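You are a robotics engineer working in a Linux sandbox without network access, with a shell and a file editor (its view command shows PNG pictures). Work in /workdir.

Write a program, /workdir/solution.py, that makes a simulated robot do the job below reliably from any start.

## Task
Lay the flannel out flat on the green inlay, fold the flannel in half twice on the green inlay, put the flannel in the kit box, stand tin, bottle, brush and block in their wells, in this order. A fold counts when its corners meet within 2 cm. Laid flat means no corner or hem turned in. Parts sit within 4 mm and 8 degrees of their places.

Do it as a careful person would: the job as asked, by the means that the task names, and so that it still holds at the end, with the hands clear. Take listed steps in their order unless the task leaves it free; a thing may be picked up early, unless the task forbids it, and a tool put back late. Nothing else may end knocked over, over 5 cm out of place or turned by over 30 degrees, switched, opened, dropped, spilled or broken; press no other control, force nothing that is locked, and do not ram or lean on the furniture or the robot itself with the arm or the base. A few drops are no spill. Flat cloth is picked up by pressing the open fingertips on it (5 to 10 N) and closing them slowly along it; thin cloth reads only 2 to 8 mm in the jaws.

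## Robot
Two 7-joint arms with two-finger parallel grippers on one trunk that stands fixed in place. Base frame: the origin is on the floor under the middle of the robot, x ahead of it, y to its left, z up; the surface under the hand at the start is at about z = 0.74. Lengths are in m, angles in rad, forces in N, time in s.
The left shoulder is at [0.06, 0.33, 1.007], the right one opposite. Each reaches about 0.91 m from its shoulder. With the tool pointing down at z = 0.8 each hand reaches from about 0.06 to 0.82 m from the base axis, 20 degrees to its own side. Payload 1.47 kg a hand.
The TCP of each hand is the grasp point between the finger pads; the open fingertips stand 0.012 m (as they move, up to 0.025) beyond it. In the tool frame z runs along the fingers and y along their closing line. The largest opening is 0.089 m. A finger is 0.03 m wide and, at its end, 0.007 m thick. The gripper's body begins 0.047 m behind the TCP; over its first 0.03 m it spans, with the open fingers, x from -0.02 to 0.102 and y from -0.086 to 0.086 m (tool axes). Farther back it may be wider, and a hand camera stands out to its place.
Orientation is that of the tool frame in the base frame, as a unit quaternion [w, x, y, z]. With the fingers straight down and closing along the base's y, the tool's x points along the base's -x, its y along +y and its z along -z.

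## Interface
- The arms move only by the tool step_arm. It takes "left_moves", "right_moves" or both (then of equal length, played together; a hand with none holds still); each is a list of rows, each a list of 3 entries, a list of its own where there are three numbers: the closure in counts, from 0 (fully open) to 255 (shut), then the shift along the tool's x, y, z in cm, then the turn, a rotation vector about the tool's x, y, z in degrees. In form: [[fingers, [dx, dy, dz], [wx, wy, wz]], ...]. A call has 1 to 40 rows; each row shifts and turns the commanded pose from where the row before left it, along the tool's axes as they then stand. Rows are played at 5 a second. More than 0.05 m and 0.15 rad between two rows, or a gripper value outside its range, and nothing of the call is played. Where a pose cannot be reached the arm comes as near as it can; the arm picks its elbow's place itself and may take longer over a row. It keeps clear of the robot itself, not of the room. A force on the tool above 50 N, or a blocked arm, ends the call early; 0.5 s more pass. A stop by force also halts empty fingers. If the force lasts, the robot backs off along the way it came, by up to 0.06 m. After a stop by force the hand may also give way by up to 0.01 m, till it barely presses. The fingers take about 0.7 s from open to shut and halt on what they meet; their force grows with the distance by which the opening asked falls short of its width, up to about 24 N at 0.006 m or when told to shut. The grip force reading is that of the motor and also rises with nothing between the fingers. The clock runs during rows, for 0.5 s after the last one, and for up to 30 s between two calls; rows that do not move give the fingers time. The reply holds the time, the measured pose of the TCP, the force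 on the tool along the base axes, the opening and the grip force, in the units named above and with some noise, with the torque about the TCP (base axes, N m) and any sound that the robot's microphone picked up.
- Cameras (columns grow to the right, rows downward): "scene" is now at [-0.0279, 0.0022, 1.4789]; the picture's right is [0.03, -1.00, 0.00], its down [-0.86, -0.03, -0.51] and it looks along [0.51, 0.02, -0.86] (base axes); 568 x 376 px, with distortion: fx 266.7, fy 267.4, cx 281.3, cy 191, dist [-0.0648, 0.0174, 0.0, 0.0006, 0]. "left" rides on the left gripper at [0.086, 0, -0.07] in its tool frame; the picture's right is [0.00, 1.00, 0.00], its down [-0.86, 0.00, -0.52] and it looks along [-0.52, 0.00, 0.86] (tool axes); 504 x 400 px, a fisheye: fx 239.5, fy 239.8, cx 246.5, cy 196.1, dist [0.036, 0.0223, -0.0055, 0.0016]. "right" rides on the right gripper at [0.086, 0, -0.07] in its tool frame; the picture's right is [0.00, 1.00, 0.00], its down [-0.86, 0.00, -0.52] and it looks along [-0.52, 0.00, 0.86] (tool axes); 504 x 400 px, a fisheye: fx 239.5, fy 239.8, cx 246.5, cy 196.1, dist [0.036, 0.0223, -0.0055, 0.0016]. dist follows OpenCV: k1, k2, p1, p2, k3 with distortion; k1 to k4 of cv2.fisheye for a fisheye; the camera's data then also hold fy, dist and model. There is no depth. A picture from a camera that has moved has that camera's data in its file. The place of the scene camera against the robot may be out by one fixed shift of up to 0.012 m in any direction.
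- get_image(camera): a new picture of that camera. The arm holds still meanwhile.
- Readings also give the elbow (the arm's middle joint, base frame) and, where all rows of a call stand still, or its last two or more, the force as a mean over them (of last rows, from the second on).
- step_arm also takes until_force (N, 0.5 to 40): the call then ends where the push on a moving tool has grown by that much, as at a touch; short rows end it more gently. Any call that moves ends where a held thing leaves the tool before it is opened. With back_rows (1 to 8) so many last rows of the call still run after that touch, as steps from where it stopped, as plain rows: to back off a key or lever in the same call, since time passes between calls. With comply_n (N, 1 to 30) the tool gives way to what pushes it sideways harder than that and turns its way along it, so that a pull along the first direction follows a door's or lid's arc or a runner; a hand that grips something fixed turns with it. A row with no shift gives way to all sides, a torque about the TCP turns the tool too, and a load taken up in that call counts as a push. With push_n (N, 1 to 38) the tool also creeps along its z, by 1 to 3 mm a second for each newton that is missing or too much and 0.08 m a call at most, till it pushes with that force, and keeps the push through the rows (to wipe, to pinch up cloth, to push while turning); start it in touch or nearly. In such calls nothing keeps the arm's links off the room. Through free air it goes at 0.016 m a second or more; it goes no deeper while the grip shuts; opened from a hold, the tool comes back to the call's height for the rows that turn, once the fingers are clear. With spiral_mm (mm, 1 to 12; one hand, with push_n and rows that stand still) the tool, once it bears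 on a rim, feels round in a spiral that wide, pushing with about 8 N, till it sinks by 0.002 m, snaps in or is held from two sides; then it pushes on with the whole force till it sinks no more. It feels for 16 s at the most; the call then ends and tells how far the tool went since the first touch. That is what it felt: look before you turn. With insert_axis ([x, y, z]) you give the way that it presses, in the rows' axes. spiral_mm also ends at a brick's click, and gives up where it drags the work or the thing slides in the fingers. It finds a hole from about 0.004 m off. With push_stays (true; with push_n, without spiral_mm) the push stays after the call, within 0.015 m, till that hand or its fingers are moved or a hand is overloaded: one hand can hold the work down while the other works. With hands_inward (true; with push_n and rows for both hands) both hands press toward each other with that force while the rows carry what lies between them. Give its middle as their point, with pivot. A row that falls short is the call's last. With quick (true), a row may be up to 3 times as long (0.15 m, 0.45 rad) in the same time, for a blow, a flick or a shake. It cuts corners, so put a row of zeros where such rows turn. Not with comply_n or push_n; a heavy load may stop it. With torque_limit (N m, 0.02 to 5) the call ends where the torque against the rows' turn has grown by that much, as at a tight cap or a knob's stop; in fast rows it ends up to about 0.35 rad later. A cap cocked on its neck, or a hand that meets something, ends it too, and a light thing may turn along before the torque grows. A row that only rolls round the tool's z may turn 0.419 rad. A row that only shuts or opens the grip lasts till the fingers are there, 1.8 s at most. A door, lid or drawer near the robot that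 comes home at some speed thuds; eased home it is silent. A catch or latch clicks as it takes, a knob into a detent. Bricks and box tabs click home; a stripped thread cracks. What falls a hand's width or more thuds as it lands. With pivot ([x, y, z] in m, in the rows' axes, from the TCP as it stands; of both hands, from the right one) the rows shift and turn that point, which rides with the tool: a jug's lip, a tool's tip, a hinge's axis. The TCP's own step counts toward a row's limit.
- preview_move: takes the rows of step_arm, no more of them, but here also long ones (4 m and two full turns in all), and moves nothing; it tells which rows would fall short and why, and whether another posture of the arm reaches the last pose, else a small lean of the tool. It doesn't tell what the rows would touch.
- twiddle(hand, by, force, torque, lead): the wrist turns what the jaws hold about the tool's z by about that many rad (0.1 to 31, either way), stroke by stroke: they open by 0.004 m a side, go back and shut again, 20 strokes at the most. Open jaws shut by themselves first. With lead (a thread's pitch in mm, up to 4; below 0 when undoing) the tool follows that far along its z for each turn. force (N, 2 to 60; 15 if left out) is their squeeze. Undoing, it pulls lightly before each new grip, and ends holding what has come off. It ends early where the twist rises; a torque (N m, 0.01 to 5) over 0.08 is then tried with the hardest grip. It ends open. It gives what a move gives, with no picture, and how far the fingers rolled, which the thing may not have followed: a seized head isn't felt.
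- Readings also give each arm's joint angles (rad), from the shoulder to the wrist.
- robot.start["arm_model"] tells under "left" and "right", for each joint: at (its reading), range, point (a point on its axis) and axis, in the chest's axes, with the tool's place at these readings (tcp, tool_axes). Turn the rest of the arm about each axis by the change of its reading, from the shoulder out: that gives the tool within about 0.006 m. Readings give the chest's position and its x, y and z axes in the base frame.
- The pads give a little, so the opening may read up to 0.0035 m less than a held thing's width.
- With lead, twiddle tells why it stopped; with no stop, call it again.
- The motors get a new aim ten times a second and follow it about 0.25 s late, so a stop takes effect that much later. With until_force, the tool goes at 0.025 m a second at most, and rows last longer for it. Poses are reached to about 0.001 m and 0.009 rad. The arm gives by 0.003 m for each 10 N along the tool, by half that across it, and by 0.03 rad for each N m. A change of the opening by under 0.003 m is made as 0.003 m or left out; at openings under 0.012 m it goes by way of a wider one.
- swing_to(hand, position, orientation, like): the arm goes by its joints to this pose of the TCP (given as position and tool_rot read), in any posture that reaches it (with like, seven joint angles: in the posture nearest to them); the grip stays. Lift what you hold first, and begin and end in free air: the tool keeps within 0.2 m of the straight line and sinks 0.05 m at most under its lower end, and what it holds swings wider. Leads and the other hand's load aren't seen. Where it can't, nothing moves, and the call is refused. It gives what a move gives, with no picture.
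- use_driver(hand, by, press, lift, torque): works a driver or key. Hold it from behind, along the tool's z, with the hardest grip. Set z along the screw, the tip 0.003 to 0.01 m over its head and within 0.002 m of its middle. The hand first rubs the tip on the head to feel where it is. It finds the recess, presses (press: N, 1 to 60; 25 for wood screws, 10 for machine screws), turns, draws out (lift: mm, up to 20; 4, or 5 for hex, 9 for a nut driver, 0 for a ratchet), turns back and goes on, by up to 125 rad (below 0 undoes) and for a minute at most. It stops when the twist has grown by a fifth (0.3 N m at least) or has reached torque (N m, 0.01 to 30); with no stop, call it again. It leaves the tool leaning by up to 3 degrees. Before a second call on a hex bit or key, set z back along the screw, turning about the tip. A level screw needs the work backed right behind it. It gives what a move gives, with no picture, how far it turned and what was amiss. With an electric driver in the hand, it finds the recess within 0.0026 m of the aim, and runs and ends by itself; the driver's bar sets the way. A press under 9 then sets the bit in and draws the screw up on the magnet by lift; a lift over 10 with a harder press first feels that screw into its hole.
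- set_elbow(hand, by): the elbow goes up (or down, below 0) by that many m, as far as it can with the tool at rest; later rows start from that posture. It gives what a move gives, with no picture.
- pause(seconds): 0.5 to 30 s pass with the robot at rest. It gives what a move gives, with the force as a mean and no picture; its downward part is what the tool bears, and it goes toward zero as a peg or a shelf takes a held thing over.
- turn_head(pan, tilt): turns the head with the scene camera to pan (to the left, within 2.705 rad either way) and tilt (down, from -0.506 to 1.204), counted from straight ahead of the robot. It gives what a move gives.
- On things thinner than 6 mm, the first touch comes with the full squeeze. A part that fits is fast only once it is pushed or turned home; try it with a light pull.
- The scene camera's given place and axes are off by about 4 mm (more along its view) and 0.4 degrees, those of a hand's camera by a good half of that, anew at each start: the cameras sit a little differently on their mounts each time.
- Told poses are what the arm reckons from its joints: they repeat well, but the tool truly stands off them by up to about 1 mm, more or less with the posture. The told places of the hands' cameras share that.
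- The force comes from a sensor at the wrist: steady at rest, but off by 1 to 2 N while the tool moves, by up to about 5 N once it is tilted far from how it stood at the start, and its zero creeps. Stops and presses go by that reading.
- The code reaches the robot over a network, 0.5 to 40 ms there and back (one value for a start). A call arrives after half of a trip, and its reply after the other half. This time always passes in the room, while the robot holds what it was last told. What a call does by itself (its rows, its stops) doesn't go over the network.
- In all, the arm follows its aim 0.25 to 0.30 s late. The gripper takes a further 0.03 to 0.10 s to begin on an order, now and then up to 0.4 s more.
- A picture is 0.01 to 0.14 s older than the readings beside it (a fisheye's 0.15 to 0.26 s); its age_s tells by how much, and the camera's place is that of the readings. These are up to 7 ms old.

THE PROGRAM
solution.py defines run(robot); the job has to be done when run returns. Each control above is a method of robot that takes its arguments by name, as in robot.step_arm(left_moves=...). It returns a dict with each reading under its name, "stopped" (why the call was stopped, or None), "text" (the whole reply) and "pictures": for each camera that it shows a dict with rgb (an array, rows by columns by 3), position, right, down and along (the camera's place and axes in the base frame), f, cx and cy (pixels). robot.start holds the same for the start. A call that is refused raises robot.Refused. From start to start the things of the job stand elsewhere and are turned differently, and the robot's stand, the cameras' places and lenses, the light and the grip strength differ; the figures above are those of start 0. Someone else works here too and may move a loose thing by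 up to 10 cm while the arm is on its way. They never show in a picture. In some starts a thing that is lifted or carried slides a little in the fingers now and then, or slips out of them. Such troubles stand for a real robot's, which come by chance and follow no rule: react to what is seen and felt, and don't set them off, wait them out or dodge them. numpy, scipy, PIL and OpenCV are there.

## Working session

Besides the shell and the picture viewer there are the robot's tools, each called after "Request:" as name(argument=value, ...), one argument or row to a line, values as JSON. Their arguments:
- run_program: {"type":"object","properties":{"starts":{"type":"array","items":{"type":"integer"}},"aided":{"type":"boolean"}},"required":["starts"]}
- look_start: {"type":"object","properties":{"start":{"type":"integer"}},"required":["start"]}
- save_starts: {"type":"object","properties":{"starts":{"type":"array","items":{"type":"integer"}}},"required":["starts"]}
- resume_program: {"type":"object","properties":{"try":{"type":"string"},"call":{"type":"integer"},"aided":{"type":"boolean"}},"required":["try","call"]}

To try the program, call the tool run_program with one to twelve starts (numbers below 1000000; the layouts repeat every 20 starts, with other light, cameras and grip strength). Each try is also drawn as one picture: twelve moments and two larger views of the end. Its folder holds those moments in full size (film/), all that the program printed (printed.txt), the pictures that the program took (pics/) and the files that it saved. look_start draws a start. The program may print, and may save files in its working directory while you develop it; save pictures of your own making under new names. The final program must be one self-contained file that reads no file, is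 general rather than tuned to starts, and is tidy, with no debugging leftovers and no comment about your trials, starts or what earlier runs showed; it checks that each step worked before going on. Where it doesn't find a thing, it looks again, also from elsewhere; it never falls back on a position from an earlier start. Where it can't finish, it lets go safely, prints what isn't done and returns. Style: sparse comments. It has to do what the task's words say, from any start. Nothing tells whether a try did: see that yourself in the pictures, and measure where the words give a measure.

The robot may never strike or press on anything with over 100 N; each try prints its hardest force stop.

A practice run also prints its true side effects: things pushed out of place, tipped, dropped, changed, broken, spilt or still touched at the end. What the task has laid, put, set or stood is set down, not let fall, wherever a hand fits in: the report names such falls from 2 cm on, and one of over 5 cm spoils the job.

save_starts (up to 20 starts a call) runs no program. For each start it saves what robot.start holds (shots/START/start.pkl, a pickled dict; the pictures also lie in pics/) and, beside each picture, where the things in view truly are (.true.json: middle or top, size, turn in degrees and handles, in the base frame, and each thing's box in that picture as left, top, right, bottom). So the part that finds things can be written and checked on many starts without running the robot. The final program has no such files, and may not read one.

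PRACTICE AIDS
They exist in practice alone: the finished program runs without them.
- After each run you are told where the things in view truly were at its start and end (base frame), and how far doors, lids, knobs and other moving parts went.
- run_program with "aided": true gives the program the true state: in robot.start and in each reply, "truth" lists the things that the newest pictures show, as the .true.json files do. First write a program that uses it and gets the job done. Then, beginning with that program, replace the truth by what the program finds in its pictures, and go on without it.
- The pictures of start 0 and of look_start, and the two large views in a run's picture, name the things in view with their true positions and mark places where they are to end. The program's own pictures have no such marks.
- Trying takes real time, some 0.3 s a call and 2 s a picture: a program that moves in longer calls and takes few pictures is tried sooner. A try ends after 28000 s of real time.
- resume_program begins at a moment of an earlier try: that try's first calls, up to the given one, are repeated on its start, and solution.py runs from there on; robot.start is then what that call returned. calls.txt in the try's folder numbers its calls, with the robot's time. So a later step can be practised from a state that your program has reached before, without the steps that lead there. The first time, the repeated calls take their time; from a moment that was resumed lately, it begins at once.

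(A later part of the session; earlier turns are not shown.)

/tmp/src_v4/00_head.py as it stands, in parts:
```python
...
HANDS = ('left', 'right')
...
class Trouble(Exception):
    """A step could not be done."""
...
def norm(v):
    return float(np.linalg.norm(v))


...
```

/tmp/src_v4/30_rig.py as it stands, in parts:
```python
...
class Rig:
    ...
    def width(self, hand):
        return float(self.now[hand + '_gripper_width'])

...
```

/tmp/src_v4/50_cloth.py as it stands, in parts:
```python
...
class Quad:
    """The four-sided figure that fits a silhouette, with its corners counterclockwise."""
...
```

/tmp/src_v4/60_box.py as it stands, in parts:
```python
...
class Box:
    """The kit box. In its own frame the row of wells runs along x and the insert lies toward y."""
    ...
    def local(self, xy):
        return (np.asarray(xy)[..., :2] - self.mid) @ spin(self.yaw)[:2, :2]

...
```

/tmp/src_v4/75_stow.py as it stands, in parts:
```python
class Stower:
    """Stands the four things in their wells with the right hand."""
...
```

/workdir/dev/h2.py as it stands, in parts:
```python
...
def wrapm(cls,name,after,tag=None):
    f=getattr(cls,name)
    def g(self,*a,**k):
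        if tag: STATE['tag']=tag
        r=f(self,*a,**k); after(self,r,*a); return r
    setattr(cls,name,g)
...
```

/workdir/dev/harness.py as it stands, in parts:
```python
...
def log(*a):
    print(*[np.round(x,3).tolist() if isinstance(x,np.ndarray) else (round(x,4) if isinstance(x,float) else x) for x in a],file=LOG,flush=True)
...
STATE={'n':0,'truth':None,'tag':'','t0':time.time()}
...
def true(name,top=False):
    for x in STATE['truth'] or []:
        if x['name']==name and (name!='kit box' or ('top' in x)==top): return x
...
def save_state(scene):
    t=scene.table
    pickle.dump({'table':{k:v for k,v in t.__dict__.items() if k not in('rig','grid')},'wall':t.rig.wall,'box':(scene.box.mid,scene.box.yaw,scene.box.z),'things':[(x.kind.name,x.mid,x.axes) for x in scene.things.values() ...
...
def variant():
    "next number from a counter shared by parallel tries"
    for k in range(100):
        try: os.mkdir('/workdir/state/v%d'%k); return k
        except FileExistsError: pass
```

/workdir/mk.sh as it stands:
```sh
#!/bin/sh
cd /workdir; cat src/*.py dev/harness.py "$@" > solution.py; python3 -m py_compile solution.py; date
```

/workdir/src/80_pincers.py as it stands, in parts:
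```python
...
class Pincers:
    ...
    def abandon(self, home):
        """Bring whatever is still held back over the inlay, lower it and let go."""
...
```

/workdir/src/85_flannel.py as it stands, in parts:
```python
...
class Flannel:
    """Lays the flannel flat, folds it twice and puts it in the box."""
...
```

```bash
cd /workdir && cat src/80_pincers.py; cat dev/harness.py dev/h2.py dev/h3.py
```

```text
TIP = 0.025
PINCH, WIDE = 0.04, 0.07
ONE_LAYER, TWO_LAYERS = 0.0012, 0.0031
CLOSING = [PINCH, PINCH, PINCH, 0.031, 0.022, 0.0135, 0, 0]
OPENING = [0, 0, 0.014, 0.022, 0.03, 0.038, 0.046, 0.046]


def low_edge(R):
    """Where along their width leaning fingertips bear on the table."""
    return -0.015 * float(np.clip(12 * R[2, 0], -1, 1))


class Hold:
    """Two pinches on the flannel, and how the hands stand to the line from the right one to the left one."""

    def __init__(self, poses, apart=0.0):
        self.apart = apart
        self.edge = {h: low_edge(R) for h, (_, R) in poses.items()}
        left, right = ((poses[h][0] + poses[h][1] @ (self.edge[h], 0, TIP))[:2] for h in HANDS)
        self.mid, self.angle, self.span = (left + right) / 2, bearing(left - right), norm(left - right)
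        self.turn = {h: aim_of(R)[0] - self.angle for h, (_, R) in poses.items()}


class Pincers:
    """Pinches cloth up, carries it and lets it go, with one hand or both."""

    def __init__(self, scene):
        self.scene, self.table, self.rig = scene, scene.table, scene.rig

    def pose(self, hand, xy, z, heading, lean=(0.0, 0.0), edge=None):
        """The tool pose with the fingertips at a height over a place; near the table both are equally high."""
        def place(R):
            x = low_edge(R) if edge is None else edge
            return at(xy, self.table.z + z + 0.015 * abs(R[2, 0]) + x * R[2, 0]) - R @ (x, 0, TIP)

        if z < 0.02:
            try:
                return self.rig.reach(hand, place, heading, lean, toward(heading))
            except Unreachable:
                pass
        p, R = self.rig.reach(hand, place, heading, lean)
        if z < 0.005 and abs(R[2, 1]) > 0.11:
            raise Unreachable
        return p, R

    def pair(self, hold, mid, z, angle, roll=0.0, sway=0.0):
        """Both hands' poses in a hold, their wrists leaning ahead by roll and to the left by sway."""
        e = toward(angle)
        return {h: self.pose(h, mid + SIDES[h] * e * hold.span / 2, z, angle + hold.turn[h],
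                             roll * across(e) - (SIDES[h] * hold.apart + sway) * e, hold.edge[h]) for h in HANDS}

    def glide(self, hold, start, end, sway=0.0):
        """Stages between two stations (middle, height, angle, roll) of a hold."""
        steps = end[0] - start[0], end[1] - start[1], wrap(end[2] - start[2]), end[3] - start[3]
        n = int(max(norm(steps[0]) / 0.1, abs(steps[1]) / 0.12, abs(steps[2]) / 11)) + 1
        return [self.pair(hold, *(old + u * step for old, step in zip(start, steps)), sway) for u in np.arange(1, n + 1) / n]

    def hoist(self, hold, path):
        """Stages that lift the cloth and take it to the first station of a path."""
        up = (hold.mid, 0.17, hold.angle, 0.0)
        return [self.pair(hold, hold.mid, 0.09, hold.angle), self.pair(hold, *up), *self.glide(hold, up, path[0])]

    def along(self, hold, path):
        return [self.pair(hold, *station) for station in path]

    def choose(self, paths, pinches=(None,), apart=0.0, widest=None):
        """The first path that the hands can follow from one of some pinches (None: the present one), and its number."""
        margins = [0.006] if any(pinches) else [0.002, -0.006]
        for margin, path, (k, pinch) in itertools.product(margins, paths, enumerate(pinches)):
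            hold = Hold(pinch or self.poses(), apart)
            try:
                stages = self.hoist(hold, path) + self.along(hold, path)
                if widest:
                    hold.span = widest
                    stages[-len(path):] = self.along(hold, path)
            except Unreachable:
                continue
            if self.feasible(stages, pinch, margin):
                return path, k
        return None, None

    def poses(self):
        return {h: (self.rig.place(h), self.rig.axes(h)) for h in HANDS}

    def raised(self, poses, height, opening=None):
        return {h: (p + UP * height, R, opening) for h, (p, R) in poses.items()}

    def ways(self, stages):
        return {h: [stage[h] for stage in stages] for h in stages[0]}

    def clearance(self, hand, q, opening):
        points, radii = self.rig.balls(hand, q, opening)
        return np.min(self.scene.distance(points[2:]) - radii[2:])

    def feasible(self, stages, start=None, margin=0.006):
        """Whether the arms can go through the stages, from where they are or from some poses."""
        if start and not self.fits(start):
            return False
        q = {h: self.rig.joints(h) for h in HANDS}
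        q.update({h: self.rig.posture(h, *pose) for h, pose in (start or {}).items()})
        if any(joints is None for joints in q.values()):
            return False
        state = start and {h: (*pose, PINCH) for h, pose in {**self.poses(), **start}.items()}
        poses = self.rig.route(self.ways(stages), start=state)
        return self.rig.rehearse(poses, q, self.clearance)[0] > margin

    def holding(self, hands=HANDS):
        return all(self.rig.opening[h] == 0 and self.rig.width(h) > 0.0007 for h in hands)

    def go(self, stages, step=0.035, **options):
        """Carry the cloth through the stages; tells whether it is still held at their end."""
        if not self.feasible(stages, margin=-0.009):
            return False
        stopped = self.rig.move(self.ways(stages), step, 0.1, **options)
        return not stopped and self.rig.arrived(self.ways(stages)) and self.holding(stages[0])

    def hover(self, poses, opening=PINCH):
        ways = self.ways([self.raised(poses, 0.09, opening)])
        if self.rig.fly(ways, drift=0.3):
            return True
        if len(poses) == 2:
            self.table.park()
            return all(self.rig.fly({h: ways[h]}, drift=0.3) for h in ('right', 'left'))
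        return False

    def fits(self, poses):
        """Whether the open fingers stand clear of the box and the things."""
        fingers = finger_balls(PINCH)
        return all(np.min(self.scene.distance(p + fingers[:, :3] @ R.T) - fingers[:, 3]) > 0.012 for p, R in poses.values())

    def press(self, hands, openings, force, staying=None):
        """Keep the fingertips on the table with a force while the jaws move.

        A hand with a direction in staying goes that way by as much as each of its fingers closes.
        """
        moves = {}
        for hand in hands:
            way = self.rig.axes(hand).T @ at((staying or {}).get(hand, (0, 0)), 0) * 100
            widths = np.maximum(np.r_[self.rig.opening[hand], openings], 0.003)
            shifts = [way * (old - new) / 2 + 100 * UP * (fingertip(old) - fingertip(new)) for old, new in zip(widths, widths[1:])]
            moves[hand + '_moves'] = [[counts(w), shift.tolist(), [0, 0, 0]] for w, shift in zip(openings, shifts)]
            self.rig.opening[hand] = openings[-1]
        self.rig.call('step_arm', push_n=force, **moves)

    def wipe(self, hand, out):
        """Press and open the jaws, so that one finger stays while the other one slides outward."""
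        side = np.sign(self.rig.axes(hand)[:2, 1] @ out)
        widths = np.r_[0.014, 0.014, np.linspace(0.014, 0.08, 9), 0.08]
        rows = [[counts(new), [0, 50 * side * (new - old), 100 * (fingertip(old) - fingertip(new))], [0, 0, 0]]
                for old, new in zip(widths, widths[1:])]
        self.rig.opening[hand] = widths[-1]
        self.rig.call('step_arm', push_n=6, **{hand + '_moves': rows})
        self.lift([hand], 0.09)

    def lift(self, hands, height, **options):
        self.rig.move({h: [(self.rig.place(h) + UP * height, None)] for h in hands}, **options)

    def rise(self, hands, aside=None):
        """Lift the hands off cloth that they pressed, and open them wide if it clings."""
        rig = self.rig
        ways = {h: [(rig.place(h) + at((aside or {}).get(h, (0, 0)), 0.02), None)] for h in hands}
        if aside and rig.move(ways, 0.012, until_force=9):
            rig.grip({h: 0.06 for h in hands}, rest=3)
        self.lift(hands, 0.08)

    def descend(self, poses, opening):
        self.rig.move(self.ways([self.raised(poses, 0.03, opening), self.raised(poses, fingertip(opening) - TIP)]), 0.03)

    def gather(self, tries):
        """Push both layers up into a tall ridge, and shut the jaws on it once they are off the table."""
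        for poses in tries:
            self.descend(poses, WIDE)
            self.press(HANDS, [WIDE, WIDE, *np.linspace(WIDE, 0.018, 7)], 10)
            self.lift(HANDS, 0.012, rest=1)
            now = self.poses()
            self.rig.move(self.ways([self.raised(now, 0.0, 0.0)] * 3 + [self.raised(now, 0.035)] * 2))
            if min(map(self.rig.width, HANDS)) > 0.0022:
                return True
            self.unpinch(HANDS, widths=[0, 0, *np.linspace(0.014, WIDE + 0.008, 8)])
        return False

    def pinch(self, tries, force, taken=None, staying=None):
        """Pinch at one set of poses after the other, until each hand holds cloth and passes the test taken."""
        todo = list(tries[0])
        for poses in tries:
            poses = {h: poses[h] for h in todo}
            self.descend(poses, PINCH)
            self.press(todo, CLOSING, force, staying)
            self.lift(todo, 0.04, rest=3)
            todo = [h for h in todo if self.rig.width(h) < ONE_LAYER or (taken and not taken(h))]
            if not todo:
                return True
            self.unpinch([h for h in todo if self.holding([h])], staying)
        return False

    def unpinch(self, hands, staying=None, widths=OPENING):
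        """Put a pinch back and smooth it out."""
        if hands:
            self.lift(hands, self.table.z + TIP + 0.006 - min(self.rig.place(h)[2] for h in hands), step=0.012)
            self.press(hands, widths, 6, staying)
            self.lift(hands, 0.03)

    def release(self, hands=HANDS, onward=(0.0, 0.0)):
        """Open a little and lift the hands away."""
        self.rig.move({h: [(None, None, 0.022), (None, None), (self.rig.place(h) + at(onward, 0.03), None),
                           (self.rig.place(h) + at(onward, 0.1), None)] for h in hands})

    def abandon(self, home):
        """Bring whatever is still held back over the inlay, lower it and let go."""
        rig, z = self.rig, self.table.z
        hands = [h for h in HANDS if self.holding([h])]
        for hand in HANDS:
            if hand not in hands and rig.place(hand)[2] < z + 0.1:
                self.release([hand])
        if not hands:
            return

        def middle():
            return np.mean([rig.place(h) for h in hands], 0)

        def is_down():
            return middle()[2] < z + 0.12 and self.table.on_inlay(middle())

        try:
            if len(hands) == 2:
                hold = Hold(self.poses(), 15.0 * (norm(rig.place('left') - rig.place('right')) < 0.2))
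                high = (hold.mid, 0.3, hold.angle, 0)
                path = [(home + (x, -0.03), height, 90, 0) for x, height in ((-0.14, 0.3), (-0.14, 0.16), (0.0, 0.09), (0.1, 0.015))]
                self.go([self.pair(hold, hold.mid, 0.02, hold.angle)] if is_down() else [
                    self.pair(hold, *high), *self.glide(hold, high, path[0]), *self.along(hold, path)])
            else:
                hand, p = hands[0], middle()
                self.table.park(*set(HANDS) - {hand})
                heading, side = aim_of(rig.axes(hand))[0], np.array([0, SIDES[hand]])
                spots = [(p, 0.02)] if is_down() else [(p, 0.42), (home - 0.1 * side, 0.42), (home + 0.1 * side, 0.03)]
                self.go([{hand: self.pose(hand, xy[:2], height, heading)} for xy, height in spots])
        except Unreachable:
            pass
        if not is_down():
            shifts = [at(xy, z + height) - middle() for xy, height in ((middle(), 0.33), (home, 0.33), (home + (0.05, 0), 0.06))]
            rig.move({h: [(rig.place(h) + shift, None) for shift in shifts] for h in hands}, 0.03)
        self.release(hands)

import time, pickle, os
LOG=open('log.txt','w')
def log(*a):
    print(*[np.round(x,3).tolist() if isinstance(x,np.ndarray) else (round(x,4) if isinstance(x,float) else x) for x in a],file=LOG,flush=True)
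SIG={0: [0.3876, 0.0573, 1.0599, 0.3857, -0.2556, 1.0872], 1: [0.3799, 0.0943, 1.0846, 0.4148, -0.2048, 1.0568], 2: [0.4628, -0.0019, 1.0597, 0.3746, -0.272, 1.0838], 3: [0.4435, 0.131, 0.9928, 0.4373, -0.3595, 1.0657], 4: [0.5456, 0.023, 1.0247, 0.4425, -0.3324, 1.0427], 5: [0.458, 0.0667, 1.0228, 0.4466, -0.4063, 1.0471], 6: [0.459, 0.1976, 1.0661, 0.4168, -0.201, 1.0218], 7: [0.4353, 0.1566, 1.0369, 0.4126, -0.2095, 1.0839], 8: [0.5431, 0.2445, 0.9837, 0.4229, -0.1883, 1.0356], 9: [0.4124, 0.2106, 1.0703, 0.4273, -0.1774, 1.0203], 10: [0.4446, 0.128, 1.0173, 0.4519, -0.3261, 0.9855], 11: [0.3824, 0.0851, 1.0727, 0.4457, -0.3304, 0.9954], 12: [0.382, 0.0863, 1.0654, 0.4189, -0.1965, 1.0215], 13: [0.4242, 0.1855, 1.0547, 0.4494, -0.2082, 0.9867], 14: [0.4311, 0.1686, 1.0001, 0.5445, -0.2361, 0.9974], 15: [0.4528, 0.096, 1.0515, 0.4699, -0.4212, 1.0164], 16: [0.3804, 0.0925, 1.0735, 0.4689, -0.2561, 1.003], 17: [0.3783, 0.1026, 1.0764, 0.4141, -0.206, 1.0503], 18: [0.445, 0.1275, 1.0225, 0.4028, -0.2274, 1.0442], 19: [0.4343, 0.158, 0.996, 0.4686, -0.256, 0.9996]}
def layout(robot):
    v=np.array(robot.start['left_position']+robot.start['right_position'])
    return min(SIG,key=lambda k:np.linalg.norm(v-SIG[k]))
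STATE={'n':0,'truth':None,'tag':'','t0':time.time()}
_call=Rig.call
def call(self,name,**k):
    t=time.time(); STATE['n']+=1
    try: r=_call(self,name,**k)
    except self.robot.Refused as e:
        log('#',STATE['n'],name,'REFUSED',e); raise
    if r.get('truth'): STATE['truth']=r['truth']
    extra=[l for l in r['text'].split('head pan')[-1].split('\n')[1:] if not l.startswith('stopped')] if 'head pan' in r['text'] else ''
    hs=[h for h in HANDS if h+'_moves' in k or k.get('hand')==h]
    log('#',STATE['n'],name,k.get('camera',''),'t=%s'%r.get('t'),'(%.0f)'%(time.time()-t),(r.get('stopped') or '')[:110],extra or '',
        *['%s %s F%s w%s/%s'%(h[0],r[h+'_position'],r[h+'_force'],r[h+'_gripper_width'],r[h+'_finger_force']) for h in hs if h+'_position' in r])
    if name=='get_image':
        pickle.dump({'pic':r['pictures'][k['camera']],'cam':k['camera'],'truth':r.get('truth'),'last':{a:b for a,b in self.now.items() if a not in('pictures','arm_model')}},open('p%03d_%s.pkl'%(STATE['n'],STATE['tag'] or k['camera']),'wb'))
    return r
Rig.call=call
_play=Rig.play
def play(self,poses,**k):
    why=_play(self,poses,**k)
    off={h:norm(self.place(h)-p[-1][0]) for h,p in poses.items()}
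    if not why and max(off.values())>0.004 and not k.get('push_n'): log('   SHORT',{h:round(v,3) for h,v in off.items()},[l for l in self.now['text'].split('\n') if not l.startswith(('left_','right_','chest','head','t:'))],*[self.joints(h) for h in off])
    return why
Rig.play=play
def true(name,top=False):
    for x in STATE['truth'] or []:
        if x['name']==name and (name!='kit box' or ('top' in x)==top): return x
def corners(say=True):
    f=true('flannel')
    if f and say: log('   TRUE cloth',f['own_corners'],f['lies_open'],f['top_z'],{k:v for k,v in f.items() if k not in('own_corners','lies_open','top_z','name','corners','centre')})
    return f and np.array(f['own_corners'])
def snap(rig,cam,tag):
    STATE['tag']=tag; c=rig.look(cam); STATE['tag']=''; return c
def boot(robot,n):
    "rig and table at a resumed moment of start n"
    s=pickle.load(open('/workdir/shots/%d/start.pkl'%n,'rb'))
    robot.start.setdefault('arm_model',s['arm_model'])
    if 'left_position' not in robot.start: robot.start.update(robot.pause(seconds=0.5))
    rig=Rig(robot); t=Table(rig); t.survey(t.read(Cam(s['pictures']['scene']),'scene')); STATE['truth']=robot.start.get('truth'); return rig,t
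def save_state(scene):
    t=scene.table
    pickle.dump({'table':{k:v for k,v in t.__dict__.items() if k not in('rig','grid')},'wall':t.rig.wall,'box':(scene.box.mid,scene.box.yaw,scene.box.z),'things':[(x.kind.name,x.mid,x.axes) for x in scene.things.values()]},open('state.pkl','wb'))
def boot2(robot,run):
    n=int(run.split('start')[-1])%20
    rig,t=boot(robot,n); s=pickle.load(open('/workdir/runs/%s/state.pkl'%run,'rb')); t.__dict__.update(s['table']); rig.wall=s['wall']
    sc=Scene(t); sc.box=Box(*s['box']); K={k.name:k for k in KINDS}; sc.things={n:Thing(K[n],m,a) for n,m,a in s['things']}
    return rig,t,sc
def variant():
    "next number from a counter shared by parallel tries"
    for k in range(100):
        try: os.mkdir('/workdir/state/v%d'%k); return k
        except FileExistsError: pass
FULL={'tin':'polish tin','bottle':'cleaner bottle','brush':'round brush','block':'buffing block'}
def cmp(th):
    x=th and true(FULL[th.kind.name])
    return th and (th.kind.name,np.round(th.mid,4).tolist(),'tilt %.1f match %.2f'%(th.tilt,th.match),x and ('err',np.round((th.mid-x['centre'])*1e3,1).tolist(),x['tilt']))
def wrapm(cls,name,after,tag=None):
    f=getattr(cls,name)
    def g(self,*a,**k):
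        if tag: STATE['tag']=tag
        r=f(self,*a,**k); after(self,r,*a); return r
    setattr(cls,name,g)
wrapm(Scene,'survey',lambda s,r,*a:log('SURVEY',s.box.mid,s.box.yaw,*[cmp(t) for t in s.things.values()]),'survey')
wrapm(Scene,'inspect',lambda s,r,*a:log('INSPECT',cmp(r)),'insp')
wrapm(Scene,'study_box',lambda s,r,*a:log('BOX',s.box.mid.round(4).tolist(),s.box.yaw,true('kit box') and true('kit box')['centre']),'box')
wrapm(Scene,'is_seated',lambda s,r,k,c:log('SEATED',r,k.name,s.box.well(k.name).round(4).tolist(),true(FULL[k.name])))
for nm in('seat','stand','lay'): wrapm(Stower,'plan_'+nm,lambda s,r,th,nm=nm:log('PLAN',nm,r and (np.round(th.held_from(*r[0]).axis,2).tolist(),np.round(r[1].mid,3).tolist(),round(aim_of(r[0][1])[0]))))
wrapm(Stower,'pick',lambda s,r,*a:log('PICK',r),'pre')
wrapm(Stower,'carry',lambda s,r,*a:log('CARRY',r))
wrapm(Stower,'insert',lambda s,r,*a:log('INSERT',r))
def cloth_obstacle(t,cam):
    m=cloth_plan(t,cam)[0]; g=t.grid; d=(ndimage.distance_transform_edt(~m)*g.cell).astype(np.float32); f=Scene.distance
    def distance(self,points,skip=None):
        ij=np.clip(np.round(g.index(points)).astype(int),0,np.array(g.shape)-1)
        return np.minimum(f(self,points,skip),np.hypot(d[ij[...,0],ij[...,1]],np.maximum(points[...,2]-0.77,0))+0.02)
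    Scene.distance=distance
def qs(s):
    q=Quad(s); return 'area %.2f sides %s diag %s blunt %.0f stray %.0f'%(s.area/SIDE**2,np.round(q.sides*1e3).astype(int).tolist(),np.round(q.diagonals*1e3).astype(int).tolist(),q.blunt*1e3,q.stray*1e3)
def tc():
    f=true('flannel')
    if not f: return ''
    C=np.array(f['own_corners']); D=np.round(1e3*np.array([norm(C[i]-C[j]) for i,j in((0,1),(1,2),(2,3),(3,0),(0,2),(1,3))])).astype(int).tolist()
    return '| open %s d %s'%(f['lies_open'],D)
def tuck(s):
    f=true('flannel')
    if not f or s.area<0.7*SIDE**2: return ''
    q=Quad(s); C=np.array(f['own_corners'])[:,:2]; k=q.facing(toward(0))
    return 'tuck FR,FL,NL,NR %s'%[int(1e3*np.linalg.norm(C-q.corners[(k+i)%4],axis=1).min()) for i in range(4)]
wrapm(Flannel,'overview',lambda s,r,*a:log('VIEW',STATE['n'],qs(r),tc(),tuck(r)),'over')
wrapm(Flannel,'closer',lambda s,r,sh,h,tip:r[1] is None and log('GONE',h,tip),'close')
wrapm(Flannel,'unmoved',lambda s,r,*a:r or log('MOVED'),'hover')
wrapm(Flannel,'draw_out',lambda s,r,*a:(STATE.update(tag='cone'),log('DRAW',STATE['n'],r)))
wrapm(Flannel,'plan_spread',lambda s,r,*a:log('SPREAD',r and (np.round(r[0]['left'],2).tolist(),np.round(r[0]['right'],2).tolist(),[round(x) for x in r[2].values()],r[3])))
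wrapm(Flannel,'hang_and_lay',lambda s,r,*a:log('LAID',STATE['n'],r,round(norm(np.subtract(*s.let_go_at)),3) if r else ''))
for nm in('pull','wipe_open','turn_over','fetch','flatten','drape','into_box'): wrapm(Flannel,nm,lambda s,r,*a,nm=nm:log(nm.upper(),STATE['n'],r if isinstance(r,bool) else ''))
wrapm(Flannel,'is_folded',lambda s,r,sh,k:log('FOLDED',k,r))
wrapm(Flannel,'is_in_box',lambda s,r,sh:log('INBOX',r,np.abs(s.scene.box.local(sh.line)-Box.BAY).max(0)))
wrapm(Pincers,'abandon',lambda s,r,*a:log('ABANDON',STATE['n']))
wrapm(Pincers,'pinch',lambda s,r,t,*a:log('PINCH',STATE['n'],r,[s.rig.width(h) for h in t[0]]))
wrapm(Pincers,'go',lambda s,r,*a:r or log('GOFAIL',STATE['n'],[s.rig.width(h) for h in HANDS]))
wrapm(Table,'fit_mounts',lambda *a:0); STATE['tag']='cal'
_run=run
def run(robot):
    STATE['truth']=robot.start.get('truth')
    try: _run(robot)
    except Exception:
        import traceback; log('CRASH',traceback.format_exc()); print('crash')
    log('END',STATE['n'],round(time.time()-STATE['t0']))
wrapm(Pincers,'unpinch',lambda s,r,h,*a:h and log('UNPINCH',STATE['n']))
wrapm(Pincers,'unpinch',lambda s,r,h,*a:h and log('UNPINCH',STATE['n']))
_press=Pincers.press
def press(self,hands,op,*a,**k):
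    _press(self,hands,op,*a,**k)
Pincers.press=press
_pull=Flannel.pull
def pull(self,shape,spots,slide):
    m=spots.mean(0)-shape.mid; e=unit(spots[0]-spots[1]); kind='side' if norm(m)>0.06 else 'diag' if norm(spots[0]-spots[1])>0.31 else 'mid'
    log('NOTE',kind,round(bearing(m)) if kind=='side' else round(bearing(e))%180,round(slide*1e3)); return _pull(self,shape,spots,slide)
Flannel.pull=pull
```

```bash
cd /workdir && sed -n 272,340p src/85_flannel.py; cat lg.sh
```

```text
                    continue
                tips, inward, options = {'left': a[0], 'right': b[0]}, {}, []
                for hand, (_, _, angle) in zip(HANDS, (a, b)):
                    slant = np.radians(np.clip(angle, 50, 90) / 2)
                    inward[hand] = side * across(e) * np.sin(slant) - SIDES[hand] * e * np.cos(slant)
                for skew, flips in itertools.product((0, 20, -20), FLIPS):
                    headings = {h: bearing(-inward[h]) + flip + skew * (h == 'right') for h, flip in zip(HANDS, flips)}
                    try:
                        wide, shut = ({h: hands.pose(h, tips[h] + depth * inward[h], 0.004, headings[h]) for h in HANDS}
                                      for depth in (CORNER, CORNER + PINCH / 2))
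                    except Unreachable:
                        continue
                    if max(abs(wrap(headings[h] - self.rig.azimuth(h, tips[h]))) for h in HANDS) < 160 and hands.fits(wide):
                        options.append((headings, shut))
                path, k = hands.choose(self.paths(self.spread_end(side), side), [shut for _, shut in options], widest=SIDE - 0.02)
                if path:
                    return tips, inward, options[k][0], side
        return None

    def pull(self, shape, spots, slide):
        """Press the flannel at two spots and slide the fingers apart; tells whether the hands could."""
        hands = self.hands
        orders = sorted((spots, spots[::-1]), key=lambda ends: ends[1][1] - ends[0][1])
        for apart, turns, ends in itertools.product((0, 12, 22), itertools.product((90, -90, 0, 180), repeat=2), orders):
            e = unit(ends[0] - ends[1])
            if e[1] < -0.3:
                continue
            try:
                down, out, off = ({h: hands.pose(h, xy + SIDES[h] * by * e, 0.003, bearing(e) + twist, apart * toward(-90 * SIDES[h]))
                                   for h, xy, twist in zip(HANDS, ends, turns)} for by in (0, slide, slide + 0.012))
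            except Unreachable:
                continue
            if hands.feasible([out, hands.raised(off, 0.02), hands.raised(off, 0.09)], down):
                if hands.hover(down, 0.0) and self.unmoved(shape, down):
                    self.rig.move(hands.ways([down]), 0.03)
                    self.rig.move(hands.ways([down] * 3 + [out] * 3), 0.003, push_n=5)
                    hands.rise(HANDS, {h: 0.012 * SIDES[h] * e for h in HANDS})
                return True
        return False

    def slack_lines(self, shape):
        """Lines along which the flannel falls short, as (how much, spots at the ends), in the order to pull them."""
        quad = Quad(shape)
        corners = np.array([shape.nearest(corner) for corner in quad.corners]) - 0.026 * quad.outward
        middles = np.array([shape.nearest(middle) for middle in quad.middles])
        lines = [(SIDE - quad.sides[k], corners[[k, k - 3]]) for k in range(4)]
        for a, b in (middles[::2], middles[1::2]):
            lines.append((SIDE - 0.002 - norm(a - b), np.array([a + 0.02 * unit(b - a), b + 0.02 * unit(a - b)])))
        lines = sorted((line for line in lines if line[0] > 0.0095), key=lambda line: -line[0])
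        if np.ptp(quad.diagonals) > 0.01:
            lines.append((np.ptp(quad.diagonals) / 2, corners[np.argmin(quad.diagonals)::2]))
        return lines

    def stretch(self, shape):
        """Pull out pleats and slant, along each line for as long as that helps."""
        def same(a, b):
            return min(norm(a - b), norm(a - b[::-1])) < 0.09

        done = []
        for _ in range(8):
            lines = [line for line in self.slack_lines(shape) if not any(same(line[1], spots) for spots in done)]
            if not lines or not self.is_open(shape) or Quad(shape).blunt > HOOK + 0.002:
                break
            lack, spots = lines[0]
            if any(self.pull(shape, spots + inward * (shape.mid - spots.mean(0)), lack / 2 + 0.004) for inward in (0, 0.35)):
                shape = self.overview()
            if any(same(spots, ends) and left > 0.65 * lack for left, ends in self.slack_lines(shape)):
                done.append(spots)
                if lack > 0.025 or len(done) > 1:
#!/bin/bash
# compact cloth log: ./lg.sh 027 [starts]
r=$1; shift
for d in $(if [ $# -gt 0 ]; then for n in "$@"; do echo runs/${r}_start$n; done; else ls -d runs/${r}_start* | sort -V; fi); do echo "== $d"
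grep -E "^(variant|VIEW|DRAW|SPREAD|PINCH|GOFAIL|GONE|MOVED|ABANDON|PULL|TURN_OVER|DRAPE|LIFTED|UNPINCH|WIPE_OPEN|FLATTEN|FOLD|FOLDED|INTO_BOX|INBOX|FETCH|CRASH|END|NOTE)" $d/log.txt | sed -E 's/^SPREAD.*, (-?1)\)/s\1/; s/^PINCH [0-9]+ True/P/; s/^PULL [0-9]+ True/PL/; s/^WIPE_OPEN [0-9]+/WIPE/; s/^DRAW [0-9]+ True/D/; s/, /,/g; s/0\.00//g; s/ FR,FL,NL,NR//; s/area 0?/a/; s/sides //; s/diag //; s/blunt /b/; s/stray /s/; s/open 0?//; s/ \| / /' | tr '\n' ' ' | sed 's/VIEW/\n/g'; echo; done
```

```bash
cd /workdir && cat > dev/x13.py <<'EOF'
V=variant(); LIMIT=1900
_ov=Flannel.overview
def overview(self,*a,**k):
    if STATE.get('flat') and time.time()-STATE['t0']>LIMIT: raise Trouble('time')
    return _ov(self,*a,**k)
Flannel.overview=overview
_fl=Flannel.flatten
def flatten(self,s):
    if STATE.get('flatdone',0)>=1 and STATE.get('twice'): raise Trouble('no second round')
    STATE['flat']=True; s=_fl(self,s); STATE['flat']=False; STATE['flatdone']=STATE.get('flatdone',0)+1
    if true('flannel'): C=np.array(true('flannel')['own_corners']); log('NOTE flat',round(time.time()-STATE['t0']),C)
    return s
Flannel.flatten=flatten
wrapm(Pincers,'choose',lambda s,p,paths,pinches=(None,),*a:list(pinches)==[None] and log('NOTE',p[0] and ('E%d'%(p[0][0][3]) if p[0][0][3] else 'flat')))
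wrapm(Pincers,'gather',lambda s,r,t:log('NOTE gather',STATE['n'],r,[s.rig.width(h) for h in HANDS]))
wrapm(Scene,'box_moved',lambda s,r,*a:log('NOTE boxmoved',STATE['n'],r),'bm')
def spread_mm():
    f=true('flannel')
    if not f: return ''
    C=np.array(f['own_corners']); return 'xy %.0f 3d %.0f'%tuple(1e3*max(norm((a-b)[:k]) for a in C for b in C) for k in(2,3)),np.round(1e3*(C-C.mean(0)*(1,1,0)-(0,0,.74))).astype(int).tolist()
_f2=Flannel.fold_twice
def fold_twice(self,shape):
    shape=_f2(self,shape); log('NOTE fold2',*spread_mm()); STATE['twice']=True; return shape
Flannel.fold_twice=fold_twice
_if=Flannel.is_folded
def is_folded(self,shape,times):
    r=_if(self,shape,times)
    return r or (times==2 and Quad(shape).sides.max()<0.22)
Flannel.is_folded=is_folded
_ib=Flannel.is_in_box
def is_in_box(self,shape):
    r=_ib(self,shape); log('NOTE box',*spread_mm()); return np.abs(self.scene.box.local(shape.mid)-Box.BAY).max()<0.05
Flannel.is_in_box=is_in_box
_pa=Flannel.put_away
def put_away(self):
    log('variant',V); save_state(self.scene)
    try: _pa(self)
    except Trouble as e:
        log('NOTE trouble',repr(e)); STATE['flat']=False; self.hands.abandon(self.home); raise
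    log('NOTE items',round(time.time()-STATE['t0']))
Flannel.put_away=put_away
_stow=Stower.stow
def stow(self,kind):
    if time.time()-STATE['t0']>2500: raise Trouble('time')
    return _stow(self,kind)
Stower.stow=stow
EOF
rm -rf state/v*; ./mk.sh dev/h2.py dev/h3.py dev/x13.py; cp -r src /tmp/src_v5
```

```text
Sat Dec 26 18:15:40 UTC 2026
```

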